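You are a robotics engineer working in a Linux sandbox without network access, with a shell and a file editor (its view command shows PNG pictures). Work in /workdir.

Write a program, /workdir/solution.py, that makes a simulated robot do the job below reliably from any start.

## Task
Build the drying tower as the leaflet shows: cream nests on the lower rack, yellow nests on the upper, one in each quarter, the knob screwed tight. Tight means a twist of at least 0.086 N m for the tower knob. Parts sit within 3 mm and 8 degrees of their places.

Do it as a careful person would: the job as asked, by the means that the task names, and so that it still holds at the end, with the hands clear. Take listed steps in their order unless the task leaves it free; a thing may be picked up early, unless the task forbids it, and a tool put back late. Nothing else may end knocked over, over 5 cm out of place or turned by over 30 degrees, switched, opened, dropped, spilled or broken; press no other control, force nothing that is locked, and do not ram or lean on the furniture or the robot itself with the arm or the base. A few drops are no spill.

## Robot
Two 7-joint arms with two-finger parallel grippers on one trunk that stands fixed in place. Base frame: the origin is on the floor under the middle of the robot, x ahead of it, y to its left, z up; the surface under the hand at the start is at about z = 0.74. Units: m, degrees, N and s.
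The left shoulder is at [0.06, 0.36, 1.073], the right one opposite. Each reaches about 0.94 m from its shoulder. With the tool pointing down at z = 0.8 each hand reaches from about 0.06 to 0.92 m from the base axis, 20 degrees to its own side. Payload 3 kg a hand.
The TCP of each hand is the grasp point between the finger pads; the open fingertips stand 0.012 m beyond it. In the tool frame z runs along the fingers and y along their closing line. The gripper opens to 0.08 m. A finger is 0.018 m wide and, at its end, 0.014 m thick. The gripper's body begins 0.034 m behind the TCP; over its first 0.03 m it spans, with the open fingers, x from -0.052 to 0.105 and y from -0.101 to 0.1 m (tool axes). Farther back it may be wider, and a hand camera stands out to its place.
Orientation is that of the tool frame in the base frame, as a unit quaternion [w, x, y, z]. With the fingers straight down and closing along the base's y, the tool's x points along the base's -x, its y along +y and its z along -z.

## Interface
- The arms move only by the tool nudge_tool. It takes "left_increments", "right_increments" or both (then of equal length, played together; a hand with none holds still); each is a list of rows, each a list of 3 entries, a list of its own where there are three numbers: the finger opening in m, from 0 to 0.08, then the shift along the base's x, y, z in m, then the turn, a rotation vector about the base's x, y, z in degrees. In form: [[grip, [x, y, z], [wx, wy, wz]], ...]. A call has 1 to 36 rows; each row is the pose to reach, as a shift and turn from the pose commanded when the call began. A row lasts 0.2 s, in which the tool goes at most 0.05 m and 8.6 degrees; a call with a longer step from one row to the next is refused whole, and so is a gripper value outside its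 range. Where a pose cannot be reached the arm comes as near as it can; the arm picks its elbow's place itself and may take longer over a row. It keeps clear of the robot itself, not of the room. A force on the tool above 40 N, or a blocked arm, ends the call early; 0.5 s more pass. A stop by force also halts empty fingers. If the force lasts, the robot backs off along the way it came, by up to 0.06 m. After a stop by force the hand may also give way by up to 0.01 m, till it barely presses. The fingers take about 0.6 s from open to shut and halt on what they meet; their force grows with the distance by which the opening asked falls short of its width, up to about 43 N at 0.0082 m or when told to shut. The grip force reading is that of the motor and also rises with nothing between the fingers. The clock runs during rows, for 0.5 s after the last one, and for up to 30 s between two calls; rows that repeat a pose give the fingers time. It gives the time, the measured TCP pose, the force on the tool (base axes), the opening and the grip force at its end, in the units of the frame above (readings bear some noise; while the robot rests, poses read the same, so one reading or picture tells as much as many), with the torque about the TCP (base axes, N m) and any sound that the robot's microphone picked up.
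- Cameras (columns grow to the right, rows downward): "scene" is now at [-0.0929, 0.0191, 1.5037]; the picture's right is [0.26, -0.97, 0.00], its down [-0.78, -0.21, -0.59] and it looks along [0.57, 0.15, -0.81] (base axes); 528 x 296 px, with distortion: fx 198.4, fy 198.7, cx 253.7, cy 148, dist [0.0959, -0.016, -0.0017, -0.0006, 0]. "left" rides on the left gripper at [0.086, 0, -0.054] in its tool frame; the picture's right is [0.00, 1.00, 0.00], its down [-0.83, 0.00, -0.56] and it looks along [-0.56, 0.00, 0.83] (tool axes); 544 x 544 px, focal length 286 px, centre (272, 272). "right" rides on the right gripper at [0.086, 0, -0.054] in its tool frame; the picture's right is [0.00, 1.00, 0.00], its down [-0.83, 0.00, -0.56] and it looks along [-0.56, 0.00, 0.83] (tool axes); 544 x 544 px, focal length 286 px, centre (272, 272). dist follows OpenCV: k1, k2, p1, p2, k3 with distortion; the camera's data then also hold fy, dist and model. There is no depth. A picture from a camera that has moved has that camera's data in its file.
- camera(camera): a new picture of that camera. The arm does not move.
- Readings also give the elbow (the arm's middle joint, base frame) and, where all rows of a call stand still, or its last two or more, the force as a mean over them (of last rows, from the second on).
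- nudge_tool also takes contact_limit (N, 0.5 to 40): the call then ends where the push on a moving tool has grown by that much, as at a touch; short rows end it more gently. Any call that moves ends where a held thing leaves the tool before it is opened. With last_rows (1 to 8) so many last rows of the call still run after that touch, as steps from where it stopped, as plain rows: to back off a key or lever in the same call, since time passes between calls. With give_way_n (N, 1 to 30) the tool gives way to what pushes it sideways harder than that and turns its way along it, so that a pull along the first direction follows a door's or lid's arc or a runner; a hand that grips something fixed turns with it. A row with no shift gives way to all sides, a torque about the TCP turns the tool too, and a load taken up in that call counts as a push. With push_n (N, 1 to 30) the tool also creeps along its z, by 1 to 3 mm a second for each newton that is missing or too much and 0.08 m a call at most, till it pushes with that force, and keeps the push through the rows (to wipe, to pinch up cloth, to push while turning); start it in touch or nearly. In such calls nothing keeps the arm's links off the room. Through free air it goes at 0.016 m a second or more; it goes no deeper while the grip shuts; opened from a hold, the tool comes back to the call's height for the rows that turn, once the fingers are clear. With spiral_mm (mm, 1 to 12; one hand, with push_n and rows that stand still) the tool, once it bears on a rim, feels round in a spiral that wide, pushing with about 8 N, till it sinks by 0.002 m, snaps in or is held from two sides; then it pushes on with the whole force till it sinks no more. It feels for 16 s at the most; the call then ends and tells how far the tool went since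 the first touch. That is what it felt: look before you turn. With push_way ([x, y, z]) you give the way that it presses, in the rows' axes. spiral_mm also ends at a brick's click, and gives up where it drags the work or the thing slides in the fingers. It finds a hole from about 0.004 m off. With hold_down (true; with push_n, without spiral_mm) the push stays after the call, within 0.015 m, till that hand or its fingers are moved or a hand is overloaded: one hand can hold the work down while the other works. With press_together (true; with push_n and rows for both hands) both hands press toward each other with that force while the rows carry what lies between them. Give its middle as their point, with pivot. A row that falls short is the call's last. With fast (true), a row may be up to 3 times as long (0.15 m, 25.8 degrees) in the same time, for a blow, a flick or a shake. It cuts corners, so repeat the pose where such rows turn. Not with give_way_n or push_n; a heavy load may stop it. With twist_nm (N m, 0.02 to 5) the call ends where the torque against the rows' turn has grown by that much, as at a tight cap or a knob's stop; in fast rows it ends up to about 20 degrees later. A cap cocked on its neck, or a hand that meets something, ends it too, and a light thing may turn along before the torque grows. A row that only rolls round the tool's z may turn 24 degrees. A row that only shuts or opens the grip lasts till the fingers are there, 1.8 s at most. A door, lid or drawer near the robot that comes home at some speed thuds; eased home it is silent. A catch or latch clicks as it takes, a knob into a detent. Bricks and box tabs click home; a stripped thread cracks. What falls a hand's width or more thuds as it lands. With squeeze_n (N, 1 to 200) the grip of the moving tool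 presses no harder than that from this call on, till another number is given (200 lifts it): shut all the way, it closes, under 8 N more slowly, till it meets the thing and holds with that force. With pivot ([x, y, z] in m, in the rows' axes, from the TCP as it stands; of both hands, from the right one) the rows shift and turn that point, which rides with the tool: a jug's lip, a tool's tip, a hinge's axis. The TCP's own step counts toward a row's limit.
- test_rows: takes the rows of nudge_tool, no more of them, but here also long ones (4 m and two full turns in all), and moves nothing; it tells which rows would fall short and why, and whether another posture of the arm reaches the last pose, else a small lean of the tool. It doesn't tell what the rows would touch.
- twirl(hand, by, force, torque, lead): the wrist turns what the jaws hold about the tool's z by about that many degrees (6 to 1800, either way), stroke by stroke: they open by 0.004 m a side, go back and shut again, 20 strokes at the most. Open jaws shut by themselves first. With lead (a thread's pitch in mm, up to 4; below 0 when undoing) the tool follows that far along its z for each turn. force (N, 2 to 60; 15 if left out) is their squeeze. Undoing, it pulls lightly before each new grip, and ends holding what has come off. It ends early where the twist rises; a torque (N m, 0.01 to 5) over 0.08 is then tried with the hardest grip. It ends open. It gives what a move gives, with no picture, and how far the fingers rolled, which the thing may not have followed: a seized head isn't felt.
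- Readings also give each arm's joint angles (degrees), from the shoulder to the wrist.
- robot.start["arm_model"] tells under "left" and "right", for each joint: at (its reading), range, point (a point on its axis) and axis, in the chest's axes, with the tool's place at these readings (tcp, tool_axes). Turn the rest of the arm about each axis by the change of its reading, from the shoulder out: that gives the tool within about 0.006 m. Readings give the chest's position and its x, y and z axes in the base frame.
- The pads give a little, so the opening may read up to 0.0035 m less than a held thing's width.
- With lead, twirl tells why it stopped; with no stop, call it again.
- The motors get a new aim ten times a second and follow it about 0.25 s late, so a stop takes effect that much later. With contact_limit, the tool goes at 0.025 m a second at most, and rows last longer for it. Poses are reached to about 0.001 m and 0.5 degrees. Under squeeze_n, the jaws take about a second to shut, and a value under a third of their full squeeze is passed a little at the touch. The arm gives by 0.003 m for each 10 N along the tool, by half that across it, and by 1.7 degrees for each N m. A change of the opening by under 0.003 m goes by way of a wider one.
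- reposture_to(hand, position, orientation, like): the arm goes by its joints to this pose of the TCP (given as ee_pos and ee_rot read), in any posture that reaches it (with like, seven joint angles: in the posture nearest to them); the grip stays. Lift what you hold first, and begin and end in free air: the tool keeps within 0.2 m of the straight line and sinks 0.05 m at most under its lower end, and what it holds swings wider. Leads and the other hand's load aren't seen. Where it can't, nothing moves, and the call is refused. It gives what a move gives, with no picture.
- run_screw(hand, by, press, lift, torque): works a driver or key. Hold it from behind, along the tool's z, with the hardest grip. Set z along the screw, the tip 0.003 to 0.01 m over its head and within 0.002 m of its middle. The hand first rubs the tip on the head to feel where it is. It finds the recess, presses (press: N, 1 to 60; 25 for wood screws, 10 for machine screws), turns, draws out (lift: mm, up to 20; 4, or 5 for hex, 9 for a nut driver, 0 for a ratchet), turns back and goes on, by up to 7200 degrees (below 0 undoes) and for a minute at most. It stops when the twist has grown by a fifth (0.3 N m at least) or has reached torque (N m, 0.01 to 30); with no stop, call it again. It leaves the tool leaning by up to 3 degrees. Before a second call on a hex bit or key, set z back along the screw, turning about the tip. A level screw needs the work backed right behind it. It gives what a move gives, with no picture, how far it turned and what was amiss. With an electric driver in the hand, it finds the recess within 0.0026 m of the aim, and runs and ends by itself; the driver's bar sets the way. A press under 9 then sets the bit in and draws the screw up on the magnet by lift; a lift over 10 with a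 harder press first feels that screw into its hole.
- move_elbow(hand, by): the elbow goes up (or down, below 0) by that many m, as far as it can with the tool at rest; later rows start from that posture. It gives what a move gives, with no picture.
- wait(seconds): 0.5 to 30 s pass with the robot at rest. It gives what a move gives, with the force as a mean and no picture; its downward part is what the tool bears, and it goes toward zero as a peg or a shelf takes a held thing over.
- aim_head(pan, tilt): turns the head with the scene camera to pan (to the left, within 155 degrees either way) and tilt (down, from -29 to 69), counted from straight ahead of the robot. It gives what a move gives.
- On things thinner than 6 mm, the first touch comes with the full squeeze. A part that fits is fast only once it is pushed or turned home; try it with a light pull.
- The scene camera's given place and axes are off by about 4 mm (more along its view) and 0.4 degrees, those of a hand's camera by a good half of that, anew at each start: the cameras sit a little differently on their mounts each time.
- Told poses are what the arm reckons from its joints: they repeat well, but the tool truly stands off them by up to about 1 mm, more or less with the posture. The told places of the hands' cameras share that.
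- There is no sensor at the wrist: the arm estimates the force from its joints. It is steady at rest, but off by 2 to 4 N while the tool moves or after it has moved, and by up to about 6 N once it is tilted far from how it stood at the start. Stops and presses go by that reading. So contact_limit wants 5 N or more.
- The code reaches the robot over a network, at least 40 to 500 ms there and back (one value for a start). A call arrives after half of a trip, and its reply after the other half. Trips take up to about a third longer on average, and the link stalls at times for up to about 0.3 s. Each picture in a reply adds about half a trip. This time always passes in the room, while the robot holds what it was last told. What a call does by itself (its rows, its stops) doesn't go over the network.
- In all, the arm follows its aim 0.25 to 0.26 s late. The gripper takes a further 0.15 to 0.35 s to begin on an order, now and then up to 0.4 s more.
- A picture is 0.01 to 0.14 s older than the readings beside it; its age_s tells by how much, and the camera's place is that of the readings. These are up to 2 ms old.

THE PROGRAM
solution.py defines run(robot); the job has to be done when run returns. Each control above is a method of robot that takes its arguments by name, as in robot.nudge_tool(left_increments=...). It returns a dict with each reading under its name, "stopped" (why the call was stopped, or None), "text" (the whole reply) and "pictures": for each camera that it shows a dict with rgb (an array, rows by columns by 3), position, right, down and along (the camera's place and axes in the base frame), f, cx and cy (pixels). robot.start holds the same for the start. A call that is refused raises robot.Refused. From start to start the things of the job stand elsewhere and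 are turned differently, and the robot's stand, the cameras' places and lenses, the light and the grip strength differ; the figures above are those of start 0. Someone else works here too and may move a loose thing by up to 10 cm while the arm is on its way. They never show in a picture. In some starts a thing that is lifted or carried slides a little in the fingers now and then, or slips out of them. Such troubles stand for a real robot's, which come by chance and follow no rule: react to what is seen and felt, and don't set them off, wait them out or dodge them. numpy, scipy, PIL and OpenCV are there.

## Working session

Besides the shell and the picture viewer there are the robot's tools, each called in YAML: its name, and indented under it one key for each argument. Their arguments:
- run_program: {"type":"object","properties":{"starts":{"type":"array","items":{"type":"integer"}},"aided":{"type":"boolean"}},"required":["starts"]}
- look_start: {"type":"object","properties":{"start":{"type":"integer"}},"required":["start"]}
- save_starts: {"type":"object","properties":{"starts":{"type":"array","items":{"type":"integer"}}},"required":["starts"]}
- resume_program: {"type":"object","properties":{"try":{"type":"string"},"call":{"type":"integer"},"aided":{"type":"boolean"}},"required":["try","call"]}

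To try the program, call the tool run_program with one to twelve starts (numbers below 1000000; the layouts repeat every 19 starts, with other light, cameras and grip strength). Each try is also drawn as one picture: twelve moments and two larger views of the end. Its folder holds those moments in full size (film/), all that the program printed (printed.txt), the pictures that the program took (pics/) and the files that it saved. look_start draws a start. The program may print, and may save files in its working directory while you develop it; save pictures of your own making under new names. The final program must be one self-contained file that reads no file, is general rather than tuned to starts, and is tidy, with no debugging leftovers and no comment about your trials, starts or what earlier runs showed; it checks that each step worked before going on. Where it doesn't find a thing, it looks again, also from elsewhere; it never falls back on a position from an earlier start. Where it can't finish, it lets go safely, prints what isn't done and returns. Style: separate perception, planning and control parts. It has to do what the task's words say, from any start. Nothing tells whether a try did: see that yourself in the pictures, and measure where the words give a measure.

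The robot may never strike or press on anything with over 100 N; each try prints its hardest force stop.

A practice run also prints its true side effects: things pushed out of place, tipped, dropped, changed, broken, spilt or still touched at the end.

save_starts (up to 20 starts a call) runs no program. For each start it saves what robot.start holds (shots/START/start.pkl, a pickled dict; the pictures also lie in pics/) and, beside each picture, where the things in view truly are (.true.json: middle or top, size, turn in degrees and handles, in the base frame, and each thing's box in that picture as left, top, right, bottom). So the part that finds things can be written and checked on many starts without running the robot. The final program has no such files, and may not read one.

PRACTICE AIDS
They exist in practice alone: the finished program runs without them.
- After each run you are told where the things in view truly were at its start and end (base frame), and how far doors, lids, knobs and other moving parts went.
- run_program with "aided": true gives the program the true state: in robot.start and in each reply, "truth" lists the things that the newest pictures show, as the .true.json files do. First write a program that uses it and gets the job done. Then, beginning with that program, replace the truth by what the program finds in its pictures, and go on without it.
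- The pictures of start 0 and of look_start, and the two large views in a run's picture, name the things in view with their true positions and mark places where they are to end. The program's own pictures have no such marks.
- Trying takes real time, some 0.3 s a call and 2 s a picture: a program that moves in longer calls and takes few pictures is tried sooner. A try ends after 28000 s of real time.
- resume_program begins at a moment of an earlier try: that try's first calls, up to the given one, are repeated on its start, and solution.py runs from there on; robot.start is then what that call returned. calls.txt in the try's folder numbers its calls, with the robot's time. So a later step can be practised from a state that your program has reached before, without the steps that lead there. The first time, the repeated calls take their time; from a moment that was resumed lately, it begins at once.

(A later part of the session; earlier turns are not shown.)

run_program:
  starts: [1,2,3,6,7,9,11,12,13,16,17,18]
  aided: true

```text
start 1: the program ran to its end; ended at 1524 s after 597 calls; force stops 0; side effects: none; picture: runs/012_start1/film.png
truly, at the start (base frame, m): tower foot middle [0.474, 0.124, 0.796], turned -100.0 degrees; pink mesh rack middle [0.335, 0.395, 0.75], turned 100.0 degrees; cream steamed nest middle [0.374, -0.079, 0.748], turned 109.0 degrees; cream steamed nest middle [0.672, 0.143, 0.748], turned 85.0 degrees; cream steamed nest middle [0.357, -0.19, 0.748], turned -151.0 degrees; cream steamed nest middle [0.472, -0.188, 0.748], turned 34.0 degrees; pink mesh rack middle [0.569, 0.389, 0.75], turned -86.0 degrees; yellow steamed nest middle [0.561, -0.082, 0.748], turned 17.0 degrees; yellow steamed nest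 middle [0.328, 0.164, 0.748], turned 155.0 degrees; yellow steamed nest middle [0.646, 0.013, 0.748], turned -51.0 degrees; yellow steamed nest middle [0.692, -0.133, 0.748], turned 122.0 degrees; bamboo spacer middle [0.328, 0.024, 0.757], turned -100.0 degrees; tower knob middle [0.535, -0.002, 0.757], turned -150.0 degrees; lid middle [0.808, -0.45, 1.067], turned -80.0 degrees; sunflower oil bottle middle [0.808, -0.45, 0.936], turned -80.0 degrees; slotted ribbon die middle [0.39, 0.63, 0.747], turned -60.0 degrees
truly, at the end (base frame, m): pink mesh rack middle [0.474, 0.123, 0.828], turned 88.0 degrees; cream steamed nest middle [0.437, 0.162, 0.776], turned 122.0 degrees; cream steamed nest middle [0.435, 0.088, 0.776], turned -179.0 degrees; pink mesh rack middle [0.473, 0.124, 0.774], turned -92.0 degrees; yellow steamed nest middle [0.437, 0.163, 0.83], turned 9.0 degrees; yellow steamed nest middle [0.435, 0.087, 0.83], turned 38.0 degrees; yellow steamed nest middle [0.51, 0.085, 0.83], turned -104.0 degrees; yellow steamed nest middle [0.512, 0.159, 0.83], turned 114.0 degrees; tower knob middle [0.473, 0.124, 0.855], turned 170.0 degrees; lid middle [0.588, -0.55, 0.888], turned -90.0 degrees; sample tin middle [0.588, -0.55, 0.84], turned -90.0 degrees; slotted ribbon die middle [0.39, 0.63, 0.747], turned -60.0 degrees; ribbed sleeve middle [0.5, 0.63, 0.759], turned -90.0 degrees; brass noodle die middle [0.35, 0.71, 0.747], turned -90.0 degrees; lid middle [0.808, -0.45, 1.067], turned -80.0 degrees; pipe barrel middle [0.57, 0.72, 0.792], turned -90.0 degrees
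troubles 5 | [597 1524s] Not done: knob. | cpu 119

start 2: the program ran to its end; ended at 406 s after 163 calls; force stops 0; side effects: none; picture: runs/012_start2/film.png
truly, at the start (base frame, m): tower foot middle [0.652, -0.061, 0.796], turned 154.0 degrees; pink mesh rack middle [0.444, 0.195, 0.75], turned -79.0 degrees; cream steamed nest middle [0.349, -0.223, 0.748], turned 168.0 degrees; cream steamed nest middle [0.352, -0.118, 0.748], turned -172.0 degrees; cream steamed nest middle [0.433, -0.368, 0.748], turned 160.0 degrees; cream steamed nest middle [0.631, -0.21, 0.748], turned 153.0 degrees; pink mesh rack middle [0.668, 0.262, 0.75], turned 1.0 degrees; yellow steamed nest middle [0.468, -0.271, 0.748], turned -29.0 degrees; yellow steamed nest middle [0.352, -0.303, 0.748], turned 69.0 degrees; yellow steamed nest middle [0.425, -0.119, 0.748], turned 86.0 degrees; yellow steamed nest middle [0.507, -0.172, 0.748], turned -42.0 degrees; bamboo spacer middle [0.606, 0.139, 0.757], turned 178.0 degrees; tower knob middle [0.461, -0.051, 0.757], turned -55.0 degrees; ribbed sleeve middle [0.55, 0.43, 0.759], turned -90.0 degrees; slotted ribbon die middle [0.44, 0.43, 0.747], turned -60.0 degrees; pipe barrel middle [0.62, 0.52, 0.792], turned -90.0 degrees
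truly, at the end (base frame, m): tower foot middle [0.652, -0.061, 0.796], turned 154.0 degrees; pink mesh rack middle [0.652, -0.061, 0.774], turned -90.0 degrees; cream steamed nest middle [0.349, -0.223, 0.748], turned 168.0 degrees; cream steamed nest middle [0.688, -0.022, 0.776], turned -157.0 degrees; cream steamed nest middle [0.433, -0.368, 0.748], turned 160.0 degrees; cream steamed nest middle [0.631, -0.21, 0.748], turned 153.0 degrees; pink mesh rack middle [0.668, 0.262, 0.75], turned 1.0 degrees; yellow steamed nest middle [0.468, -0.271, 0.748], turned -29.0 degrees; yellow steamed nest middle [0.352, -0.303, 0.748], turned 69.0 degrees; yellow steamed nest middle [0.425, -0.119, 0.748], turned 86.0 degrees; yellow steamed nest middle [0.507, -0.172, 0.748], turned -42.0 degrees; bamboo spacer middle [0.606, 0.139, 0.757], turned 178.0 degrees; tower knob middle [0.461, -0.051, 0.757], turned -55.0 degrees; slotted ribbon die middle [0.44, 0.43, 0.747], turned -60.0 degrees; brass noodle die middle [0.4, 0.51, 0.747], turned -90.0 degrees; ribbed sleeve middle [0.55, 0.43, 0.759], turned -90.0 degrees
troubles 5 | [163 406s] Not done: cream nest, cream nest, cream nest, cream nest, spacer, rack, yellow nest, yellow nest, yellow nest, yellow nest, knob. | cpu 75

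start 3: the program ran to its end; ended at 1185 s after 514 calls; force stops 0; side effects: none; picture: runs/012_start3/film.png
truly, at the start (base frame, m): tower foot middle [0.567, -0.051, 0.796], turned -59.0 degrees; pink mesh rack middle [0.47, 0.324, 0.75], turned -91.0 degrees; cream steamed nest middle [0.494, -0.353, 0.748], turned 138.0 degrees; cream steamed nest middle [0.742, -0.122, 0.748], turned 9.0 degrees; cream steamed nest middle [0.568, -0.243, 0.748], turned 118.0 degrees; cream steamed nest middle [0.79, -0.259, 0.748], turned -17.0 degrees; pink mesh rack middle [0.688, 0.266, 0.75], turned -92.0 degrees; yellow steamed nest middle [0.648, -0.305, 0.748], turned 88.0 degrees; yellow steamed nest middle [0.398, -0.277, 0.748], turned -82.0 degrees; yellow steamed nest middle [0.419, -0.141, 0.748], turned 103.0 degrees; yellow steamed nest middle [0.752, 0.121, 0.748], turned -170.0 degrees; bamboo spacer middle [0.408, 0.123, 0.757], turned 31.0 degrees; tower knob middle [0.502, 0.148, 0.757], turned -6.0 degrees; slotted ribbon die middle [0.49, 0.48, 0.747], turned -60.0 degrees; ribbed sleeve middle [0.6, 0.48, 0.759], turned -90.0 degrees; brass noodle die middle [0.45, 0.56, 0.747], turned -90.0 degrees
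truly, at the end (base frame, m): tower foot middle [0.563, -0.05, 0.796], turned -65.0 degrees; pink mesh rack middle [0.563, -0.05, 0.828], turned -96.0 degrees; cream steamed nest middle [0.595, -0.091, 0.776], turned 167.0 degrees; cream steamed nest middle [0.604, -0.017, 0.776], turned 28.0 degrees; cream steamed nest middle [0.53, -0.009, 0.776], turned 146.0 degrees; cream steamed nest middle [0.523, -0.083, 0.776], turned 117.0 degrees; pink mesh rack middle [0.563, -0.05, 0.774], turned -96.0 degrees; yellow steamed nest middle [0.531, -0.008, 0.83], turned 87.0 degrees; yellow steamed nest middle [0.595, -0.091, 0.83], turned -84.0 degrees; yellow steamed nest middle [0.604, -0.016, 0.83], turned 117.0 degrees; yellow steamed nest middle [0.522, -0.084, 0.83], turned 59.0 degrees; tower knob middle [0.563, -0.05, 0.855], turned -25.0 degrees; slotted ribbon die middle [0.49, 0.48, 0.747], turned -60.0 degrees; brass noodle die middle [0.45, 0.56, 0.747], turned -90.0 degrees; ribbed sleeve middle [0.6, 0.48, 0.759], turned -90.0 degrees; lock ring middle [0.45, 0.65, 0.748], turned -90.0 degrees
troubles 5 | [514 1184s] Not done: knob. | cpu 55

start 6: the program ran to its end; ended at 1041 s after 439 calls; force stops 0; side effects: none; picture: runs/012_start6/film.png
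truly, at the start (base frame, m): tower foot middle [0.679, -0.023, 0.796], turned 88.0 degrees; pink mesh rack middle [0.525, 0.304, 0.75], turned -84.0 degrees; cream steamed nest middle [0.455, -0.1, 0.748], turned 88.0 degrees; cream steamed nest middle [0.611, -0.299, 0.748], turned -102.0 degrees; cream steamed nest middle [0.519, -0.231, 0.748], turned -106.0 degrees; cream steamed nest middle [0.532, 0.103, 0.748], turned -4.0 degrees; pink mesh rack middle [0.738, 0.271, 0.75], turned -73.0 degrees; yellow steamed nest middle [0.781, -0.22, 0.748], turned -22.0 degrees; yellow steamed nest middle [0.436, -0.244, 0.748], turned -40.0 degrees; yellow steamed nest middle [0.802, -0.001, 0.748], turned -124.0 degrees; yellow steamed nest middle [0.814, -0.11, 0.748], turned -105.0 degrees; bamboo spacer middle [0.615, -0.147, 0.757], turned -177.0 degrees; tower knob middle [0.43, 0.025, 0.757], turned -27.0 degrees; slotted ribbon die middle [0.54, 0.53, 0.747], turned -60.0 degrees; ribbed sleeve middle [0.65, 0.53, 0.759], turned -90.0 degrees
truly, at the end (base frame, m): tower foot middle [0.679, -0.023, 0.796], turned 88.0 degrees; pink mesh rack middle [0.525, 0.304, 0.75], turned -84.0 degrees; cream steamed nest middle [0.641, -0.061, 0.776], turned 73.0 degrees; cream steamed nest middle [0.64, 0.016, 0.776], turned 134.0 degrees; cream steamed nest middle [0.716, -0.059, 0.776], turned -151.0 degrees; cream steamed nest middle [0.716, 0.014, 0.776], turned 41.0 degrees; pink mesh rack middle [0.679, -0.023, 0.774], turned -90.0 degrees; yellow steamed nest middle [0.781, -0.22, 0.748], turned -22.0 degrees; yellow steamed nest middle [0.436, -0.244, 0.748], turned -40.0 degrees; yellow steamed nest middle [0.75, 0.129, 0.748], turned -13.0 degrees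; yellow steamed nest middle [0.705, -0.26, 0.748], turned -55.0 degrees; bamboo spacer middle [0.615, -0.147, 0.757], turned -177.0 degrees; tower knob middle [0.43, 0.025, 0.757], turned -27.0 degrees; slotted ribbon die middle [0.54, 0.53, 0.747], turned -60.0 degrees; brass noodle die middle [0.5, 0.61, 0.747], turned -90.0 degrees; ribbed sleeve middle [0.65, 0.53, 0.759], turned -90.0 degrees
troubles 5 | [439 1041s] Not done: cream nest, spacer, rack, yellow nest, yellow nest, yellow nest, yellow nest, knob. | cpu 145

start 7: the program ran to its end; ended at 778 s after 324 calls; force stops 0; side effects: none; picture: runs/012_start7/film.png
truly, at the start (base frame, m): tower foot middle [0.642, -0.087, 0.796], turned 98.0 degrees; pink mesh rack middle [0.416, 0.223, 0.75], turned -93.0 degrees; cream steamed nest middle [0.505, 0.031, 0.748], turned 106.0 degrees; cream steamed nest middle [0.46, -0.053, 0.748], turned -34.0 degrees; cream steamed nest middle [0.527, -0.341, 0.748], turned -123.0 degrees; cream steamed nest middle [0.69, -0.28, 0.748], turned -153.0 degrees; pink mesh rack middle [0.653, 0.142, 0.75], turned -90.0 degrees; yellow steamed nest middle [0.362, -0.039, 0.748], turned 133.0 degrees; yellow steamed nest middle [0.438, -0.384, 0.748], turned 166.0 degrees; yellow steamed nest middle [0.609, -0.356, 0.748], turned 179.0 degrees; yellow steamed nest middle [0.501, -0.227, 0.748], turned 149.0 degrees; bamboo spacer middle [0.376, 0.036, 0.757], turned -107.0 degrees; tower knob middle [0.421, -0.234, 0.757], turned -95.0 degrees; ribbed sleeve middle [0.55, 0.43, 0.759], turned -90.0 degrees; lid middle [0.638, -0.75, 0.888], turned -90.0 degrees; slotted ribbon die middle [0.44, 0.43, 0.747], turned -60.0 degrees
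truly, at the end (base frame, m): tower foot middle [0.63, -0.081, 0.796], turned 98.0 degrees; pink mesh rack middle [0.63, -0.081, 0.828], turned -90.0 degrees; cream steamed nest middle [0.593, -0.118, 0.776], turned 11.0 degrees; cream steamed nest middle [0.593, -0.043, 0.776], turned -149.0 degrees; cream steamed nest middle [0.667, -0.118, 0.776], turned -179.0 degrees; pink mesh rack middle [0.63, -0.081, 0.774], turned -90.0 degrees; yellow steamed nest middle [0.593, -0.118, 0.83], turned 122.0 degrees; yellow steamed nest middle [0.668, -0.118, 0.83], turned -179.0 degrees; yellow steamed nest middle [0.669, -0.045, 0.83], turned -176.0 degrees; yellow steamed nest middle [0.593, -0.042, 0.83], turned 93.0 degrees; tower knob middle [0.63, -0.081, 0.855], turned 74.0 degrees; slotted ribbon die middle [0.44, 0.43, 0.747], turned -60.0 degrees; brass noodle die middle [0.4, 0.51, 0.747], turned -90.0 degrees; ribbed sleeve middle [0.55, 0.43, 0.759], turned -90.0 degrees; lock ring middle [0.4, 0.6, 0.748], turned -90.0 degrees; pipe barrel middle [0.62, 0.52, 0.792], turned -90.0 degrees
troubles 0 | [324 778s] The tower is built and its knob is tight. | cpu 52

start 9: the program ran to its end; ended at 665 s after 308 calls; force stops 0; side effects: none; picture: runs/012_start9/film.png
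truly, at the start (base frame, m): tower foot middle [0.548, 0.047, 0.796], turned -95.0 degrees; pink mesh rack middle [0.414, 0.372, 0.75], turned -12.0 degrees; cream steamed nest middle [0.41, 0.019, 0.748], turned 159.0 degrees; cream steamed nest middle [0.684, -0.118, 0.748], turned 107.0 degrees; cream steamed nest middle [0.45, -0.242, 0.748], turned 160.0 degrees; cream steamed nest middle [0.73, -0.233, 0.748], turned 68.0 degrees; pink mesh rack middle [0.652, 0.284, 0.75], turned -91.0 degrees; yellow steamed nest middle [0.632, -0.211, 0.748], turned 3.0 degrees; yellow steamed nest middle [0.451, -0.089, 0.748], turned 15.0 degrees; yellow steamed nest middle [0.365, -0.238, 0.748], turned -97.0 degrees; yellow steamed nest middle [0.583, -0.083, 0.748], turned -168.0 degrees; bamboo spacer middle [0.518, 0.194, 0.757], turned 167.0 degrees; tower knob middle [0.391, 0.133, 0.757], turned 37.0 degrees; ribbed sleeve middle [0.55, 0.53, 0.759], turned -90.0 degrees; slotted ribbon die middle [0.44, 0.53, 0.747], turned -60.0 degrees
truly, at the end (base frame, m): tower foot middle [0.494, 0.094, 0.796], turned -95.0 degrees; pink mesh rack middle [0.414, 0.372, 0.75], turned -12.0 degrees; cream steamed nest middle [0.374, -0.051, 0.748], turned 109.0 degrees; cream steamed nest middle [0.684, -0.118, 0.748], turned 107.0 degrees; cream steamed nest middle [0.45, -0.242, 0.748], turned 160.0 degrees; cream steamed nest middle [0.73, -0.233, 0.748], turned 68.0 degrees; pink mesh rack middle [0.494, 0.094, 0.774], turned -90.0 degrees; yellow steamed nest middle [0.632, -0.211, 0.748], turned 3.0 degrees; yellow steamed nest middle [0.451, -0.089, 0.748], turned 15.0 degrees; yellow steamed nest middle [0.365, -0.238, 0.748], turned -97.0 degrees; yellow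 steamed nest middle [0.583, -0.083, 0.748], turned -168.0 degrees; bamboo spacer middle [0.526, 0.279, 0.753], turned -140.0 degrees; tower knob middle [0.345, 0.19, 0.757], turned -23.0 degrees; slotted ribbon die middle [0.44, 0.53, 0.747], turned -60.0 degrees; brass noodle die middle [0.4, 0.61, 0.747], turned -90.0 degrees; ribbed sleeve middle [0.55, 0.53, 0.759], turned -90.0 degrees
troubles 5 | [308 665s] Not done: rack, cream nest, cream nest, cream nest, cream nest, spacer, rack, yellow nest, yellow nest, yellow nest, yellow nest, knob. | cpu 71

start 11: the program ran to its end; ended at 898 s after 347 calls; force stops 0; side effects: none; picture: runs/012_start11/film.png
truly, at the start (base frame, m): tower foot middle [0.55, 0.063, 0.796], turned -76.0 degrees; pink mesh rack middle [0.369, 0.381, 0.75], turned 4.0 degrees; cream steamed nest middle [0.621, -0.064, 0.748], turned 1.0 degrees; cream steamed nest middle [0.361, -0.152, 0.748], turned 142.0 degrees; cream steamed nest middle [0.472, -0.287, 0.748], turned 29.0 degrees; cream steamed nest middle [0.651, -0.261, 0.748], turned -113.0 degrees; pink mesh rack middle [0.584, 0.37, 0.75], turned 3.0 degrees; yellow steamed nest middle [0.327, 0.147, 0.748], turned -51.0 degrees; yellow steamed nest middle [0.415, 0.056, 0.748], turned -80.0 degrees; yellow steamed nest middle [0.368, -0.256, 0.748], turned -16.0 degrees; yellow steamed nest middle [0.447, -0.106, 0.748], turned 76.0 degrees; bamboo spacer middle [0.427, 0.166, 0.757], turned 65.0 degrees; tower knob middle [0.398, -0.033, 0.757], turned -132.0 degrees; leaflet middle [0.828, 0.033, 0.873], turned -91.0 degrees; ribbed sleeve middle [0.5, 0.53, 0.759], turned -90.0 degrees; slotted ribbon die middle [0.39, 0.53, 0.747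], turned -60.0 degrees
truly, at the end (base frame, m): tower foot middle [0.55, 0.062, 0.796], turned -77.0 degrees; pink mesh rack middle [0.551, 0.062, 0.828], turned 90.0 degrees; cream steamed nest middle [0.514, 0.025, 0.776], turned 81.0 degrees; cream steamed nest middle [0.515, 0.099, 0.776], turned -78.0 degrees; pink mesh rack middle [0.55, 0.062, 0.774], turned 0.0 degrees; yellow steamed nest middle [0.588, 0.099, 0.83], turned -60.0 degrees; yellow steamed nest middle [0.588, 0.026, 0.83], turned -15.0 degrees; yellow steamed nest middle [0.515, 0.101, 0.83], turned -22.0 degrees; yellow steamed nest middle [0.514, 0.026, 0.83], turned -158.0 degrees; tower knob middle [0.55, 0.062, 0.855], turned 63.0 degrees; slotted ribbon die middle [0.39, 0.53, 0.747], turned -60.0 degrees; ribbed sleeve middle [0.5, 0.53, 0.759], turned -90.0 degrees; lid middle [0.588, -0.65, 0.888], turned -90.0 degrees; brass noodle die middle [0.35, 0.61, 0.747], turned -90.0 degrees; sample tin middle [0.588, -0.65, 0.84], turned -90.0 degrees; pipe barrel middle [0.57, 0.62, 0.792], turned -90.0 degrees
troubles 0 | [347 898s] The tower is built and its knob is tight. | cpu 57

start 12: the program ran to its end; ended at 854 s after 361 calls; force stops 0; side effects: none; picture: runs/012_start12/film.png
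truly, at the start (base frame, m): tower foot middle [0.569, 0.068, 0.796], turned 92.0 degrees; pink mesh rack middle [0.519, 0.291, 0.75], turned 39.0 degrees; cream steamed nest middle [0.45, -0.166, 0.748], turned 17.0 degrees; cream steamed nest middle [0.743, -0.209, 0.748], turned 6.0 degrees; cream steamed nest middle [0.591, -0.233, 0.748], turned 3.0 degrees; cream steamed nest middle [0.682, -0.289, 0.748], turned -77.0 degrees; pink mesh rack middle [0.771, 0.327, 0.75], turned 87.0 degrees; yellow steamed nest middle [0.789, 0.007, 0.748], turned 162.0 degrees; yellow steamed nest middle [0.513, -0.278, 0.748], turned -110.0 degrees; yellow steamed nest middle [0.666, -0.19, 0.748], turned -101.0 degrees; yellow steamed nest middle [0.844, -0.265, 0.748], turned -41.0 degrees; bamboo spacer middle [0.548, -0.091, 0.757], turned 51.0 degrees; tower knob middle [0.698, -0.117, 0.757], turned 150.0 degrees
truly, at the end (base frame, m): tower foot middle [0.569, 0.068, 0.796], turned 92.0 degrees; pink mesh rack middle [0.569, 0.068, 0.774], turned 2.0 degrees; cream steamed nest middle [0.606, 0.106, 0.776], turned 13.0 degrees; cream steamed nest middle [0.533, 0.027, 0.776], turned 74.0 degrees; cream steamed nest middle [0.532, 0.104, 0.776], turned -40.0 degrees; cream steamed nest middle [0.607, 0.032, 0.776], turned -30.0 degrees; pink mesh rack middle [0.771, 0.327, 0.75], turned 87.0 degrees; yellow steamed nest middle [0.789, 0.007, 0.748], turned 162.0 degrees; yellow steamed nest middle [0.513, -0.278, 0.748], turned -110.0 degrees; yellow steamed nest middle [0.666, -0.19, 0.748], turned -101.0 degrees; yellow steamed nest middle [0.844, -0.265, 0.748], turned -41.0 degrees; bamboo spacer middle [0.548, -0.091, 0.757], turned 51.0 degrees; tower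 knob middle [0.698, -0.117, 0.757], turned 150.0 degrees; slotted ribbon die middle [0.54, 0.53, 0.747], turned -60.0 degrees; brass noodle die middle [0.5, 0.61, 0.747], turned -90.0 degrees; ribbed sleeve middle [0.65, 0.53, 0.759], turned -90.0 degrees
troubles 5 | [361 854s] Not done: cream nest, spacer, rack, yellow nest, yellow nest, yellow nest, yellow nest, knob. | cpu 144

start 13: the program ran to its end; ended at 1100 s after 447 calls; force stops 0; side effects: none; picture: runs/012_start13/film.png
truly, at the start (base frame, m): tower foot middle [0.51, 0.04, 0.796], turned 175.0 degrees; pink mesh rack middle [0.417, 0.278, 0.75], turned -88.0 degrees; cream steamed nest middle [0.444, -0.267, 0.748], turned -135.0 degrees; cream steamed nest middle [0.735, -0.258, 0.748], turned -8.0 degrees; cream steamed nest middle [0.38, -0.05, 0.748], turned -15.0 degrees; cream steamed nest middle [0.671, -0.101, 0.748], turned 69.0 degrees; pink mesh rack middle [0.635, 0.246, 0.75], turned -72.0 degrees; yellow steamed nest middle [0.648, -0.185, 0.748], turned 98.0 degrees; yellow steamed nest middle [0.522, -0.142, 0.748], turned -31.0 degrees; yellow steamed nest middle [0.564, -0.267, 0.748], turned -88.0 degrees; yellow steamed nest middle [0.679, 0.024, 0.748], turned -113.0 degrees; bamboo spacer middle [0.404, -0.123, 0.757], turned 63.0 degrees; tower knob middle [0.351, 0.092, 0.757], turned 73.0 degrees; ribbed sleeve middle [0.55, 0.53, 0.759], turned -90.0 degrees; leaflet middle [0.882, 0.019, 0.873], turned -90.0 degrees; slotted ribbon die middle [0.44, 0.53, 0.747], turned -60.0 degrees
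truly, at the end (base frame, m): tower foot middle [0.456, 0.108, 0.796], turned -178.0 degrees; pink mesh rack middle [0.456, 0.107, 0.774], turned -84.0 degrees; cream steamed nest middle [0.424, 0.067, 0.776], turned 133.0 degrees; pink mesh rack middle [0.456, 0.108, 0.828], turned -84.0 degrees; yellow steamed nest middle [0.423, 0.067, 0.83], turned 119.0 degrees; yellow steamed nest middle [0.416, 0.142, 0.83], turned -21.0 degrees; yellow steamed nest middle [0.497, 0.076, 0.83], turned -77.0 degrees; yellow steamed nest middle [0.49, 0.147, 0.83], turned -78.0 degrees; tower knob middle [0.456, 0.108, 0.855], turned -177.0 degrees; slotted ribbon die middle [0.44, 0.53, 0.747], turned -60.0 degrees; brass noodle die middle [0.4, 0.61, 0.747], turned -90.0 degrees; ribbed sleeve middle [0.55, 0.53, 0.759], turned -90.0 degrees; lid middle [0.638, -0.65, 0.888], turned -90.0 degrees; sample tin middle [0.638, -0.65, 0.84], turned -90.0 degrees; lock ring middle [0.4, 0.7, 0.748], turned -90.0 degrees; pipe barrel middle [0.62, 0.62, 0.792], turned -90.0 degrees
troubles 4 | [447 1100s] The tower is built and its knob is tight. | cpu 100

start 16: the program ran to its end; ended at 798 s after 319 calls; force stops 0; side effects: none; picture: runs/012_start16/film.png
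truly, at the start (base frame, m): tower foot middle [0.618, -0.036, 0.796], turned -97.0 degrees; pink mesh rack middle [0.523, 0.24, 0.75], turned 96.0 degrees; cream steamed nest middle [0.57, -0.317, 0.748], turned 180.0 degrees; cream steamed nest middle [0.728, -0.204, 0.748], turned -25.0 degrees; cream steamed nest middle [0.841, -0.284, 0.748], turned -116.0 degrees; cream steamed nest middle [0.475, -0.17, 0.748], turned -30.0 degrees; pink mesh rack middle [0.742, 0.277, 0.75], turned -1.0 degrees; yellow steamed nest middle [0.739, -0.309, 0.748], turned -142.0 degrees; yellow steamed nest middle [0.586, -0.222, 0.748], turned -73.0 degrees; yellow steamed nest middle [0.661, -0.354, 0.748], turned 1.0 degrees; yellow steamed nest middle [0.745, -0.037, 0.748], turned 74.0 degrees; bamboo spacer middle [0.469, 0.01, 0.757], turned 126.0 degrees; tower knob middle [0.462, -0.057, 0.757], turned 162.0 degrees; leaflet middle [0.956, -0.012, 0.873], turned -91.0 degrees; ribbed sleeve middle [0.65, 0.48, 0.759], turned -90.0 degrees; slotted ribbon die middle [0.54, 0.48, 0.747], turned -60.0 degrees
truly, at the end (base frame, m): tower foot middle [0.618, -0.037, 0.796], turned -99.0 degrees; pink mesh rack middle [0.618, -0.036, 0.774], turned 88.0 degrees; cream steamed nest middle [0.655, -0.075, 0.776], turned -167.0 degrees; cream steamed nest middle [0.583, 0.003, 0.776], turned -33.0 degrees; cream steamed nest middle [0.579, -0.072, 0.776], turned 11.0 degrees; pink mesh rack middle [0.618, -0.037, 0.828], turned -2.0 degrees; yellow steamed nest middle [0.655, -0.074, 0.83], turned 162.0 degrees; yellow steamed nest middle [0.656, -0.001, 0.83], turned -90.0 degrees; yellow steamed nest middle [0.579, -0.072, 0.83], turned -56.0 degrees; yellow steamed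 nest middle [0.584, 0.002, 0.83], turned -3.0 degrees; tower knob middle [0.618, -0.037, 0.855], turned 37.0 degrees; slotted ribbon die middle [0.54, 0.48, 0.747], turned -60.0 degrees; brass noodle die middle [0.5, 0.56, 0.747], turned -90.0 degrees; lock ring middle [0.5, 0.65, 0.748], turned -90.0 degrees; ribbed sleeve middle [0.65, 0.48, 0.759], turned -90.0 degrees
troubles 0 | [319 798s] The tower is built and its knob is tight. | cpu 52

start 17: the program ran to its end; ended at 886 s after 378 calls; force stops 0; side effects: none; picture: runs/012_start17/film.png
truly, at the start (base frame, m): tower foot middle [0.727, 0.018, 0.796], turned 31.0 degrees; pink mesh rack middle [0.517, 0.352, 0.75], turned -85.0 degrees; cream steamed nest middle [0.472, 0.049, 0.748], turned 79.0 degrees; cream steamed nest middle [0.492, -0.097, 0.748], turned -127.0 degrees; cream steamed nest middle [0.638, -0.155, 0.748], turned -104.0 degrees; cream steamed nest middle [0.777, -0.132, 0.748], turned -1.0 degrees; pink mesh rack middle [0.727, 0.28, 0.75], turned -86.0 degrees; yellow steamed nest middle [0.577, 0.076, 0.748], turned -179.0 degrees; yellow steamed nest middle [0.712, -0.206, 0.748], turned -178.0 degrees; yellow steamed nest middle [0.466, -0.208, 0.748], turned 56.0 degrees; yellow steamed nest middle [0.803, -0.288, 0.748], turned 31.0 degrees; bamboo spacer middle [0.588, 0.017, 0.757], turned 152.0 degrees; tower knob middle [0.59, 0.177, 0.757], turned 131.0 degrees; slotted ribbon die middle [0.54, 0.53, 0.747], turned -60.0 degrees; ribbed sleeve middle [0.65, 0.53, 0.759], turned -90.0 degrees; brass noodle die middle [0.5, 0.61, 0.747], turned -90.0 degrees
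truly, at the end (base frame, m): tower foot middle [0.673, -0.007, 0.796], turned 32.0 degrees; pink mesh rack middle [0.517, 0.352, 0.75], turned -85.0 degrees; cream steamed nest middle [0.635, -0.044, 0.776], turned 94.0 degrees; cream steamed nest middle [0.712, 0.031, 0.776], turned -165.0 degrees; cream steamed nest middle [0.635, 0.031, 0.776], turned -79.0 degrees; cream steamed nest middle [0.708, -0.044, 0.776], turned 173.0 degrees; pink mesh rack middle [0.673, -0.007, 0.774], turned -90.0 degrees; yellow steamed nest middle [0.577, 0.076, 0.748], turned -179.0 degrees; yellow steamed nest middle [0.712, -0.206, 0.748], turned -178.0 degrees; yellow steamed nest middle [0.466, -0.208, 0.748], turned 56.0 degrees; yellow steamed nest middle [0.803, -0.288, 0.748], turned 31.0 degrees; bamboo spacer middle [0.45, -0.036, 0.757], turned 150.0 degrees; tower knob middle [0.59, 0.177, 0.757], turned 131.0 degrees; slotted ribbon die middle [0.54, 0.53, 0.747], turned -60.0 degrees; brass noodle die middle [0.5, 0.61, 0.747], turned -90.0 degrees; ribbed sleeve middle [0.65, 0.53, 0.759], turned -90.0 degrees
troubles 5 | [378 886s] Not done: cream nest, spacer, rack, yellow nest, yellow nest, yellow nest, yellow nest, knob. | cpu 134

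start 18: the program ran to its end; ended at 973 s after 374 calls; force stops 0; side effects: none; picture: runs/012_start18/film.png
truly, at the start (base frame, m): tower foot middle [0.544, 0.092, 0.796], turned -64.0 degrees; pink mesh rack middle [0.415, 0.405, 0.75], turned -89.0 degrees; cream steamed nest middle [0.369, 0.073, 0.748], turned 104.0 degrees; cream steamed nest middle [0.356, -0.194, 0.748], turned -144.0 degrees; cream steamed nest middle [0.389, -0.108, 0.748], turned 32.0 degrees; cream steamed nest middle [0.642, -0.096, 0.748], turned -107.0 degrees; pink mesh rack middle [0.653, 0.312, 0.75], turned 85.0 degrees; yellow steamed nest middle [0.695, 0.011, 0.748], turned -166.0 degrees; yellow steamed nest middle [0.489, -0.158, 0.748], turned 132.0 degrees; yellow steamed nest middle [0.524, -0.253, 0.748], turned -46.0 degrees; yellow steamed nest middle [0.661, -0.207, 0.748], turned 49.0 degrees; bamboo spacer middle [0.375, -0.024, 0.757], turned -114.0 degrees; tower knob middle [0.487, 0.276, 0.757], turned -97.0 degrees; ribbed sleeve middle [0.55, 0.58, 0.759], turned -90.0 degrees; sunflower oil bottle middle [0.858, -0.5, 0.936], turned -80.0 degrees; leaflet middle [0.869, 0.091, 0.873], turned -90.0 degrees
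truly, at the end (base frame, m): pink mesh rack middle [0.542, 0.093, 0.828], turned -98.0 degrees; cream steamed nest middle [0.501, 0.062, 0.776], turned 110.0 degrees; cream steamed nest middle [0.511, 0.136, 0.776], turned -130.0 degrees; pink mesh rack middle [0.543, 0.094, 0.774], turned 82.0 degrees; yellow steamed nest middle [0.585, 0.125, 0.83], turned 31.0 degrees; yellow steamed nest middle [0.575, 0.05, 0.83], turned 129.0 degrees; yellow steamed nest middle [0.502, 0.061, 0.83], turned -118.0 degrees; yellow steamed nest middle [0.51, 0.136, 0.83], turned 26.0 degrees; tower knob middle [0.542, 0.094, 0.855], turned 54.0 degrees; slotted ribbon die middle [0.44, 0.58, 0.747], turned -60.0 degrees; lid middle [0.638, -0.6, 0.888], turned -90.0 degrees; ribbed sleeve middle [0.55, 0.58, 0.759], turned -90.0 degrees; brass noodle die middle [0.4, 0.66, 0.747], turned -90.0 degrees; sample tin middle [0.638, -0.6, 0.84], turned -90.0 degrees; pipe barrel middle [0.62, 0.67, 0.792], turned -90.0 degrees; lock ring middle [0.4, 0.75, 0.748], turned -90.0 degrees
troubles 1 | [374 973s] The tower is built and its knob is tight. | cpu 72
```

```bash
cd /workdir; for s in 1 2 3 6; do echo "== $s"; grep -v "in hand\|nest lies" runs/012_start$s/log.txt | cut -c1-260 | tail -24; done
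```

```text
== 1
[174 372s] The spacer went 38.9 mm down the rod.
[178 376s] seated [ 0.         0.        -0.0006056] 0.7654642462730408
[178 376s] Moving a knob aside.
[206 426s] Bringing a rack nearer.
[229 466s] The rack went 32.9 mm down the rod.
[234 470s] seated [-0.00013436 -0.00020626  0.00020714] 0.9920516014099121
[335 669s] The knob went 5.9 mm down the rod.
[338 843s] STOPPED twirl the twist at the wrist rose to the torque asked for
[342 848s] seated 0.000135309941883488 0.7126721143722534 True
[342 848s] Trouble: the knob is not screwed home.
[372 914s] stock [('yel', 0.436, 0.163, 0.822), ('yel', 0.511, 0.085, 0.822), ('yel', 0.511, 0.16, 0.822), ('yel', 0.435, 0.086, 0.822)]
[391 964s] stock [('yel', 0.436, 0.163, 0.822), ('yel', 0.511, 0.086, 0.822), ('yel', 0.435, 0.086, 0.822), ('yel', 0.511, 0.16, 0.822), ('kno', 0.469, 0.12, 0.833)]
[412 1034s] Trouble: the yellow nest is not where it was.
[442 1102s] stock [('yel', 0.436, 0.163, 0.822), ('yel', 0.511, 0.086, 0.822), ('yel', 0.511, 0.16, 0.822), ('yel', 0.436, 0.086, 0.822), ('kno', 0.471, 0.121, 0.834)]
[471 1188s] Trouble: the yellow nest is not where it was.
[499 1254s] stock [('yel', 0.436, 0.163, 0.822), ('yel', 0.511, 0.085, 0.822), ('yel', 0.511, 0.16, 0.822), ('yel', 0.435, 0.086, 0.822), ('kno', 0.474, 0.123, 0.836)]
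[529 1349s] STOPPED twirl the twist at the wrist rose to the torque asked for
[533 1353s] seated 0.0007981561959526928 0.7058743834495544 True
[533 1353s] Trouble: the knob is not screwed home.
[563 1420s] stock [('yel', 0.437, 0.164, 0.822), ('yel', 0.509, 0.085, 0.822), ('yel', 0.512, 0.159, 0.822), ('yel', 0.434, 0.087, 0.822), ('kno', 0.472, 0.125, 0.838)]
[591 1513s] STOPPED twirl the twist at the wrist rose to the torque asked for
[595 1517s] seated 0.0011824366586996593 0.6939494013786316 True
[595 1517s] Trouble: the knob is not screwed home.
[597 1524s] Not done: knob.
== 2
[32 69s] stock [('rac', 0.446, 0.193, 0.74), ('rac', 0.669, 0.26, 0.74), ('cre', 0.432, -0.368, 0.74), ('cre', 0.63, -0.21, 0.74), ('cre', 0.352, -0.119, 0.74), ('cre', 0.348, -0.223, 0.74), ('yel', 0.468, -0.271, 0.74), ('yel', 0.425, -0.12, 0.74), ('yel', 0.
[50 134s] The rack went 48.3 mm down the rod.
[55 139s] seated [-0.00019873 -0.00030538  0.00166089] 0.9886015057563782
[77 180s] Trouble: the cream nest is not where it was.
[91 208s] stock [('rac', 0.669, 0.261, 0.74), ('cre', 0.432, -0.368, 0.74), ('cre', 0.348, -0.223, 0.74), ('cre', 0.63, -0.209, 0.74), ('yel', 0.467, -0.271, 0.74), ('yel', 0.506, -0.173, 0.74), ('yel', 0.425, -0.12, 0.74), ('yel', 0.352, -0.303, 0.74), ('spa'
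[100 239s] Trouble: the cream nest is not where it was.
[112 264s] stock [('rac', 0.669, 0.261, 0.74), ('cre', 0.432, -0.368, 0.74), ('cre', 0.63, -0.21, 0.74), ('cre', 0.348, -0.223, 0.74), ('yel', 0.467, -0.271, 0.74), ('yel', 0.506, -0.172, 0.74), ('yel', 0.352, -0.303, 0.74), ('yel', 0.425, -0.12, 0.74), ('spa'
[116 280s] Trouble: the cream nest is not where it was.
[128 305s] stock [('rac', 0.669, 0.261, 0.74), ('cre', 0.432, -0.368, 0.74), ('cre', 0.631, -0.21, 0.74), ('cre', 0.348, -0.223, 0.74), ('yel', 0.467, -0.271, 0.74), ('yel', 0.507, -0.172, 0.74), ('yel', 0.352, -0.303, 0.74), ('yel', 0.425, -0.12, 0.74), ('spa
[137 336s] Trouble: the cream nest is not where it was.
[151 364s] stock [('rac', 0.669, 0.261, 0.74), ('cre', 0.432, -0.368, 0.74), ('cre', 0.348, -0.224, 0.74), ('cre', 0.63, -0.209, 0.74), ('yel', 0.467, -0.271, 0.74), ('yel', 0.506, -0.173, 0.74), ('yel', 0.352, -0.303, 0.74), ('yel', 0.425, -0.12, 0.74), ('spa
[160 397s] Trouble: the cream nest is not where it was.
[163 406s] Not done: cream nest, cream nest, cream nest, cream nest, spacer, rack, yellow nest, yellow nest, yellow nest, yellow nest, knob.
== 3
[32 70s] stock [('rac', 0.471, 0.324, 0.74), ('rac', 0.689, 0.266, 0.74), ('cre', 0.493, -0.354, 0.74), ('cre', 0.789, -0.259, 0.74), ('cre', 0.744, -0.122, 0.74), ('cre', 0.567, -0.244, 0.74), ('yel', 0.648, -0.306, 0.74), ('yel', 0.753, 0.122, 0.74), ('yel',
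[50 134s] The rack went 49.8 mm down the rod.
[55 139s] seated [0.00012703 0.00022353 0.00057739] 0.9881883263587952
[173 360s] The spacer went 62.5 mm down the rod.
[177 364s] seated [ 0.          0.         -0.00148344] 0.7019013166427612
[194 398s] The rack went 32.8 mm down the rod.
[199 402s] seated [0.0002923  0.00012437 0.00073956] 0.9910848736763
[319 611s] The knob went 5.3 mm down the rod.
[322 784s] STOPPED twirl the twist at the wrist rose to the torque asked for
[326 788s] seated 0.0002518887101451428 0.6903741955757141 True
[326 788s] Trouble: the knob is not screwed home.
[375 890s] Trouble: no knob can be reached.
[421 988s] Trouble: no knob can be reached.
[467 1084s] Trouble: no knob can be reached.
[513 1180s] Trouble: no knob can be reached.
[514 1184s] Not done: knob.
== 6
[31 69s] stock [('rac', 0.526, 0.305, 0.74), ('rac', 0.739, 0.271, 0.74), ('cre', 0.519, -0.231, 0.74), ('cre', 0.611, -0.298, 0.74), ('cre', 0.532, 0.103, 0.74), ('cre', 0.456, -0.099, 0.74), ('yel', 0.781, -0.22, 0.74), ('yel', 0.803, -0.0, 0.74), ('yel', 0.
[31 69s] Moving a yellow nest aside.
[47 127s] Moving a yellow nest aside.
[83 197s] The rack went 49.2 mm down the rod.
[88 201s] seated [0.00061504 0.00045297 0.00021159] 0.9930536150932312
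[185 381s] Trouble: the cream nest has moved.
[216 446s] stock [('rac', 0.526, 0.305, 0.74), ('yel', 0.752, 0.129, 0.74), ('yel', 0.706, -0.259, 0.74), ('yel', 0.782, -0.219, 0.74), ('yel', 0.436, -0.243, 0.74), ('spa', 0.615, -0.146, 0.74), ('kno', 0.429, 0.026, 0.74), ('cre', 0.716, 0.016, 0.768), ('cre
[247 541s] Trouble: the cream nest has moved.
[278 604s] stock [('rac', 0.526, 0.305, 0.74), ('yel', 0.752, 0.129, 0.74), ('yel', 0.706, -0.26, 0.74), ('yel', 0.781, -0.22, 0.74), ('yel', 0.436, -0.243, 0.74), ('spa', 0.615, -0.146, 0.74), ('kno', 0.429, 0.026, 0.74), ('cre', 0.716, 0.016, 0.768), ('cre',
[310 702s] Trouble: the cream nest has moved.
[341 765s] stock [('rac', 0.525, 0.305, 0.74), ('yel', 0.751, 0.129, 0.74), ('yel', 0.706, -0.259, 0.74), ('yel', 0.781, -0.219, 0.74), ('yel', 0.437, -0.243, 0.74), ('spa', 0.615, -0.147, 0.74), ('kno', 0.429, 0.026, 0.74), ('cre', 0.715, -0.059, 0.768), ('cr
[373 863s] Trouble: the cream nest has moved.
[404 927s] stock [('rac', 0.525, 0.305, 0.74), ('yel', 0.752, 0.129, 0.74), ('yel', 0.706, -0.259, 0.74), ('yel', 0.781, -0.219, 0.74), ('yel', 0.436, -0.243, 0.74), ('spa', 0.615, -0.147, 0.74), ('kno', 0.429, 0.026, 0.74), ('cre', 0.641, -0.06, 0.768), ('cre
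[436 1032s] Trouble: the cream nest has moved.
[439 1041s] Not done: cream nest, spacer, rack, yellow nest, yellow nest, yellow nest, yellow nest, knob.
```

```bash
cd /workdir && for s in 9 12 13 17 18; do echo "== $s"; grep -v "in hand\|nest lies" runs/012_start$s/log.txt | cut -c1-300 | tail -24; done
```

```text
== 9
[34 72s] stock [('rac', 0.652, 0.285, 0.74), ('rac', 0.414, 0.373, 0.74), ('cre', 0.73, -0.232, 0.74), ('cre', 0.683, -0.116, 0.74), ('cre', 0.449, -0.241, 0.74), ('cre', 0.41, 0.019, 0.74), ('yel', 0.632, -0.21, 0.74), ('yel', 0.583, -0.083, 0.74), ('yel', 0.451, -0.088, 0.74), ('yel', 0.364, -0.23
[50 132s] The rack went 49.3 mm down the rod.
[55 136s] seated [0.00034016 0.0005557  0.00455735] 0.9426775574684143
[55 136s] Trouble: the rack is not seated.
[102 235s] Moving a cream nest aside.
[117 261s] Moving a spacer aside.
[135 291s] Moving a knob aside.
[148 313s] Trouble: something is in the way of the knob.
[208 438s] Trouble: the tower is not where it was.
[257 549s] Trouble: the tower is not where it was.
[306 659s] Trouble: the tower is not where it was.
[308 665s] Not done: rack, cream nest, cream nest, cream nest, cream nest, spacer, rack, yellow nest, yellow nest, yellow nest, yellow nest, knob.
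== 12
[32 66s] stock [('rac', 0.772, 0.326, 0.74), ('rac', 0.52, 0.291, 0.74), ('cre', 0.743, -0.208, 0.74), ('cre', 0.683, -0.289, 0.74), ('cre', 0.592, -0.233, 0.74), ('cre', 0.451, -0.165, 0.74), ('yel', 0.666, -0.19, 0.74), ('yel', 0.514, -0.278, 0.74), ('yel', 0.845, -0.264, 0.74), ('yel', 0.789, 0.0
[48 125s] The rack went 49.1 mm down the rod.
[53 129s] seated [0.00019546 0.00026011 0.00074609] 0.987217128276825
[136 283s] Trouble: the cream nest is not where it was.
[166 345s] stock [('rac', 0.772, 0.326, 0.74), ('yel', 0.667, -0.19, 0.74), ('yel', 0.515, -0.279, 0.74), ('yel', 0.844, -0.265, 0.74), ('yel', 0.789, 0.008, 0.74), ('spa', 0.548, -0.091, 0.74), ('kno', 0.698, -0.116, 0.74), ('cre', 0.606, 0.105, 0.768), ('cre', 0.532, 0.027, 0.768), ('cre', 0.531, 
[199 441s] Trouble: the cream nest is not where it was.
[228 500s] stock [('rac', 0.772, 0.326, 0.74), ('yel', 0.667, -0.19, 0.74), ('yel', 0.844, -0.265, 0.74), ('yel', 0.514, -0.278, 0.74), ('yel', 0.789, 0.008, 0.74), ('spa', 0.548, -0.091, 0.74), ('kno', 0.698, -0.116, 0.74), ('cre', 0.606, 0.105, 0.768), ('cre', 0.532, 0.027, 0.768), ('cre', 0.53, 0
[258 591s] Trouble: the cream nest is not where it was.
[285 648s] stock [('rac', 0.772, 0.326, 0.74), ('yel', 0.667, -0.19, 0.74), ('yel', 0.515, -0.279, 0.74), ('yel', 0.844, -0.265, 0.74), ('yel', 0.789, 0.008, 0.74), ('spa', 0.548, -0.091, 0.74), ('kno', 0.698, -0.116, 0.74), ('cre', 0.606, 0.105, 0.768), ('cre', 0.531, 0.105, 0.768), ('cre', 0.532, 
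[305 714s] Trouble: the cream nest is not where it was.
[336 776s] stock [('rac', 0.772, 0.326, 0.74), ('yel', 0.667, -0.19, 0.74), ('yel', 0.844, -0.265, 0.74), ('yel', 0.515, -0.279, 0.74), ('yel', 0.789, 0.008, 0.74), ('spa', 0.548, -0.091, 0.74), ('kno', 0.698, -0.116, 0.74), ('cre', 0.606, 0.105, 0.768), ('cre', 0.531, 0.104, 0.768), ('cre', 0.606, 
[358 846s] Trouble: the cream nest is not where it was.
[361 854s] Not done: cream nest, spacer, rack, yellow nest, yellow nest, yellow nest, yellow nest, knob.
== 13
[32 70s] stock [('rac', 0.635, 0.246, 0.74), ('rac', 0.418, 0.278, 0.74), ('cre', 0.737, -0.257, 0.74), ('cre', 0.445, -0.267, 0.74), ('cre', 0.672, -0.099, 0.74), ('cre', 0.381, -0.05, 0.74), ('yel', 0.524, -0.141, 0.74), ('yel', 0.566, -0.266, 0.74), ('yel', 0.65, -0.183, 0.74), ('yel', 0.68, 0.02
[48 130s] The rack went 49.3 mm down the rod.
[53 134s] seated [ 2.64272671e-05 -1.43255635e-04  9.37300793e-04] 0.993758499622345
[98 222s] Trouble: the cream nest is not where it was.
[114 255s] stock [('rac', 0.635, 0.246, 0.74), ('cre', 0.738, -0.257, 0.74), ('cre', 0.381, -0.049, 0.74), ('yel', 0.524, -0.141, 0.74), ('yel', 0.567, -0.266, 0.74), ('yel', 0.68, 0.025, 0.74), ('yel', 0.65, -0.183, 0.74), ('spa', 0.405, -0.122, 0.74), ('kno', 0.34, 0.092, 0.74), ('cre', 0.418, 0.1
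[124 286s] Trouble: the cream nest is not where it was.
[137 314s] stock [('rac', 0.636, 0.246, 0.74), ('cre', 0.737, -0.257, 0.74), ('cre', 0.382, -0.05, 0.74), ('yel', 0.566, -0.266, 0.74), ('yel', 0.68, 0.025, 0.74), ('yel', 0.524, -0.141, 0.74), ('yel', 0.65, -0.184, 0.74), ('spa', 0.406, -0.122, 0.74), ('kno', 0.34, 0.092, 0.74), ('cre', 0.418, 0.14
[151 357s] Trouble: the cream nest is not where it was.
[166 387s] stock [('rac', 0.635, 0.246, 0.74), ('cre', 0.737, -0.256, 0.74), ('cre', 0.382, -0.05, 0.74), ('yel', 0.566, -0.266, 0.74), ('yel', 0.68, 0.025, 0.74), ('yel', 0.524, -0.141, 0.74), ('yel', 0.65, -0.183, 0.74), ('spa', 0.406, -0.122, 0.74), ('kno', 0.34, 0.092, 0.74), ('cre', 0.418, 0.14
[227 506s] The spacer went 2.0 mm down the rod.
[228 507s] Trouble: the spacer missed the rod.
[265 582s] stock [('rac', 0.635, 0.246, 0.74), ('yel', 0.567, -0.266, 0.74), ('yel', 0.68, 0.025, 0.74), ('yel', 0.524, -0.141, 0.74), ('yel', 0.65, -0.184, 0.74), ('spa', 0.407, -0.125, 0.74), ('kno', 0.34, 0.092, 0.74), ('cre', 0.418, 0.147, 0.768), ('cre', 0.419, 0.073, 0.768), ('cre', 0.492, 0.1
[300 679s] The spacer went 16.2 mm down the rod.
[304 683s] seated [ 0.         0.        -0.0028417] 0.7416678071022034
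[304 683s] Moving a knob aside.
[335 732s] The rack went 17.2 mm down the rod.
[339 736s] seated [-0.0004937   0.00096061  0.00035805] 0.9918935298919678
[438 912s] The knob went 1.7 mm down the rod.
[441 1090s] STOPPED twirl the twist at the wrist rose to the torque asked for
[445 1094s] seated 0.001492045410132925 0.7545937895774841 True
[447 1100s] The tower is built and its knob is tight.
== 17
[34 73s] stock [('rac', 0.517, 0.352, 0.74), ('rac', 0.727, 0.281, 0.74), ('cre', 0.491, -0.098, 0.74), ('cre', 0.776, -0.131, 0.74), ('cre', 0.472, 0.051, 0.74), ('cre', 0.636, -0.155, 0.74), ('yel', 0.465, -0.208, 0.74), ('yel', 0.71, -0.206, 0.74), ('yel', 0.802, -0.288, 0.74), ('yel', 0.578, 0.0
[34 73s] Moving a spacer aside.
[51 128s] Moving the foot to where both hands can work on it.
[53 132s] Trouble: the foot is not where it was.
[65 156s] stock [('rac', 0.517, 0.352, 0.74), ('rac', 0.727, 0.281, 0.74), ('cre', 0.471, 0.051, 0.74), ('cre', 0.49, -0.097, 0.74), ('cre', 0.775, -0.132, 0.74), ('cre', 0.636, -0.155, 0.74), ('yel', 0.578, 0.077, 0.74), ('yel', 0.71, -0.206, 0.74), ('yel', 0.465, -0.208, 0.74), ('yel', 0.802, -0.2
[82 199s] The rack went 48.4 mm down the rod.
[87 203s] seated [ 1.40913270e-04 -4.27505168e-05  1.41538113e-04] 0.9936943054199219
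[198 403s] Trouble: the cream nest is not where it was.
[225 461s] stock [('rac', 0.517, 0.352, 0.74), ('yel', 0.711, -0.205, 0.74), ('yel', 0.465, -0.208, 0.74), ('yel', 0.577, 0.077, 0.74), ('yel', 0.801, -0.288, 0.74), ('spa', 0.449, -0.036, 0.74), ('kno', 0.59, 0.178, 0.74), ('cre', 0.709, 0.032, 0.768), ('cre', 0.706, -0.043, 0.768), ('cre', 0.633, 
[256 561s] Trouble: the cream nest is not where it was.
[287 624s] stock [('rac', 0.517, 0.352, 0.74), ('yel', 0.711, -0.205, 0.74), ('yel', 0.465, -0.208, 0.74), ('yel', 0.578, 0.077, 0.74), ('yel', 0.801, -0.288, 0.74), ('spa', 0.449, -0.036, 0.74), ('kno', 0.59, 0.178, 0.74), ('cre', 0.709, 0.032, 0.768), ('cre', 0.705, -0.043, 0.768), ('cre', 0.633, 
[315 716s] Trouble: the cream nest is not where it was.
[345 777s] stock [('rac', 0.517, 0.352, 0.74), ('yel', 0.711, -0.206, 0.74), ('yel', 0.465, -0.208, 0.74), ('yel', 0.577, 0.077, 0.74), ('yel', 0.801, -0.288, 0.74), ('spa', 0.449, -0.036, 0.74), ('kno', 0.59, 0.178, 0.74), ('cre', 0.709, 0.032, 0.768), ('cre', 0.706, -0.044, 0.768), ('cre', 0.633, 
[375 878s] Trouble: the cream nest is not where it was.
[378 886s] Not done: cream nest, spacer, rack, yellow nest, yellow nest, yellow nest, yellow nest, knob.
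== 18
[34 77s] stock [('rac', 0.655, 0.313, 0.74), ('rac', 0.416, 0.406, 0.74), ('cre', 0.39, -0.108, 0.74), ('cre', 0.643, -0.097, 0.74), ('cre', 0.37, 0.074, 0.74), ('cre', 0.357, -0.194, 0.74), ('yel', 0.525, -0.254, 0.74), ('yel', 0.491, -0.159, 0.74), ('yel', 0.662, -0.207, 0.74), ('yel', 0.696, 0.01
[34 77s] Moving a yellow nest aside.
[69 176s] The rack went 47.8 mm down the rod.
[74 181s] seated [7.35105678e-04 1.22230247e-05 6.40587775e-04] 0.9909085035324097
[171 366s] The spacer went 16.8 mm down the rod.
[175 369s] seated [ 0.          0.         -0.00197567] 0.7297670841217041
[181 384s] Trouble: the rack is not where it was.
[213 454s] stock [('rac', 0.494, 0.415, 0.74), ('yel', 0.526, -0.254, 0.74), ('yel', 0.663, -0.207, 0.74), ('yel', 0.557, -0.11, 0.74), ('yel', 0.491, -0.158, 0.74), ('kno', 0.488, 0.277, 0.74), ('cre', 0.508, 0.054, 0.768), ('cre', 0.584, 0.13, 0.768), ('cre', 0.508, 0.129, 0.768), ('cre', 0.583, 0
[253 564s] The rack went 17.7 mm down the rod.
[257 568s] seated [-0.00062807 -0.00048031  0.0006486 ] 0.9910338521003723
[364 777s] The knob went 1.7 mm down the rod.
[367 960s] STOPPED twirl the twist at the wrist rose to the torque asked for
[371 964s] seated 0.000152931063112538 0.8002400398254395 True
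[374 973s] The tower is built and its knob is tight.
```

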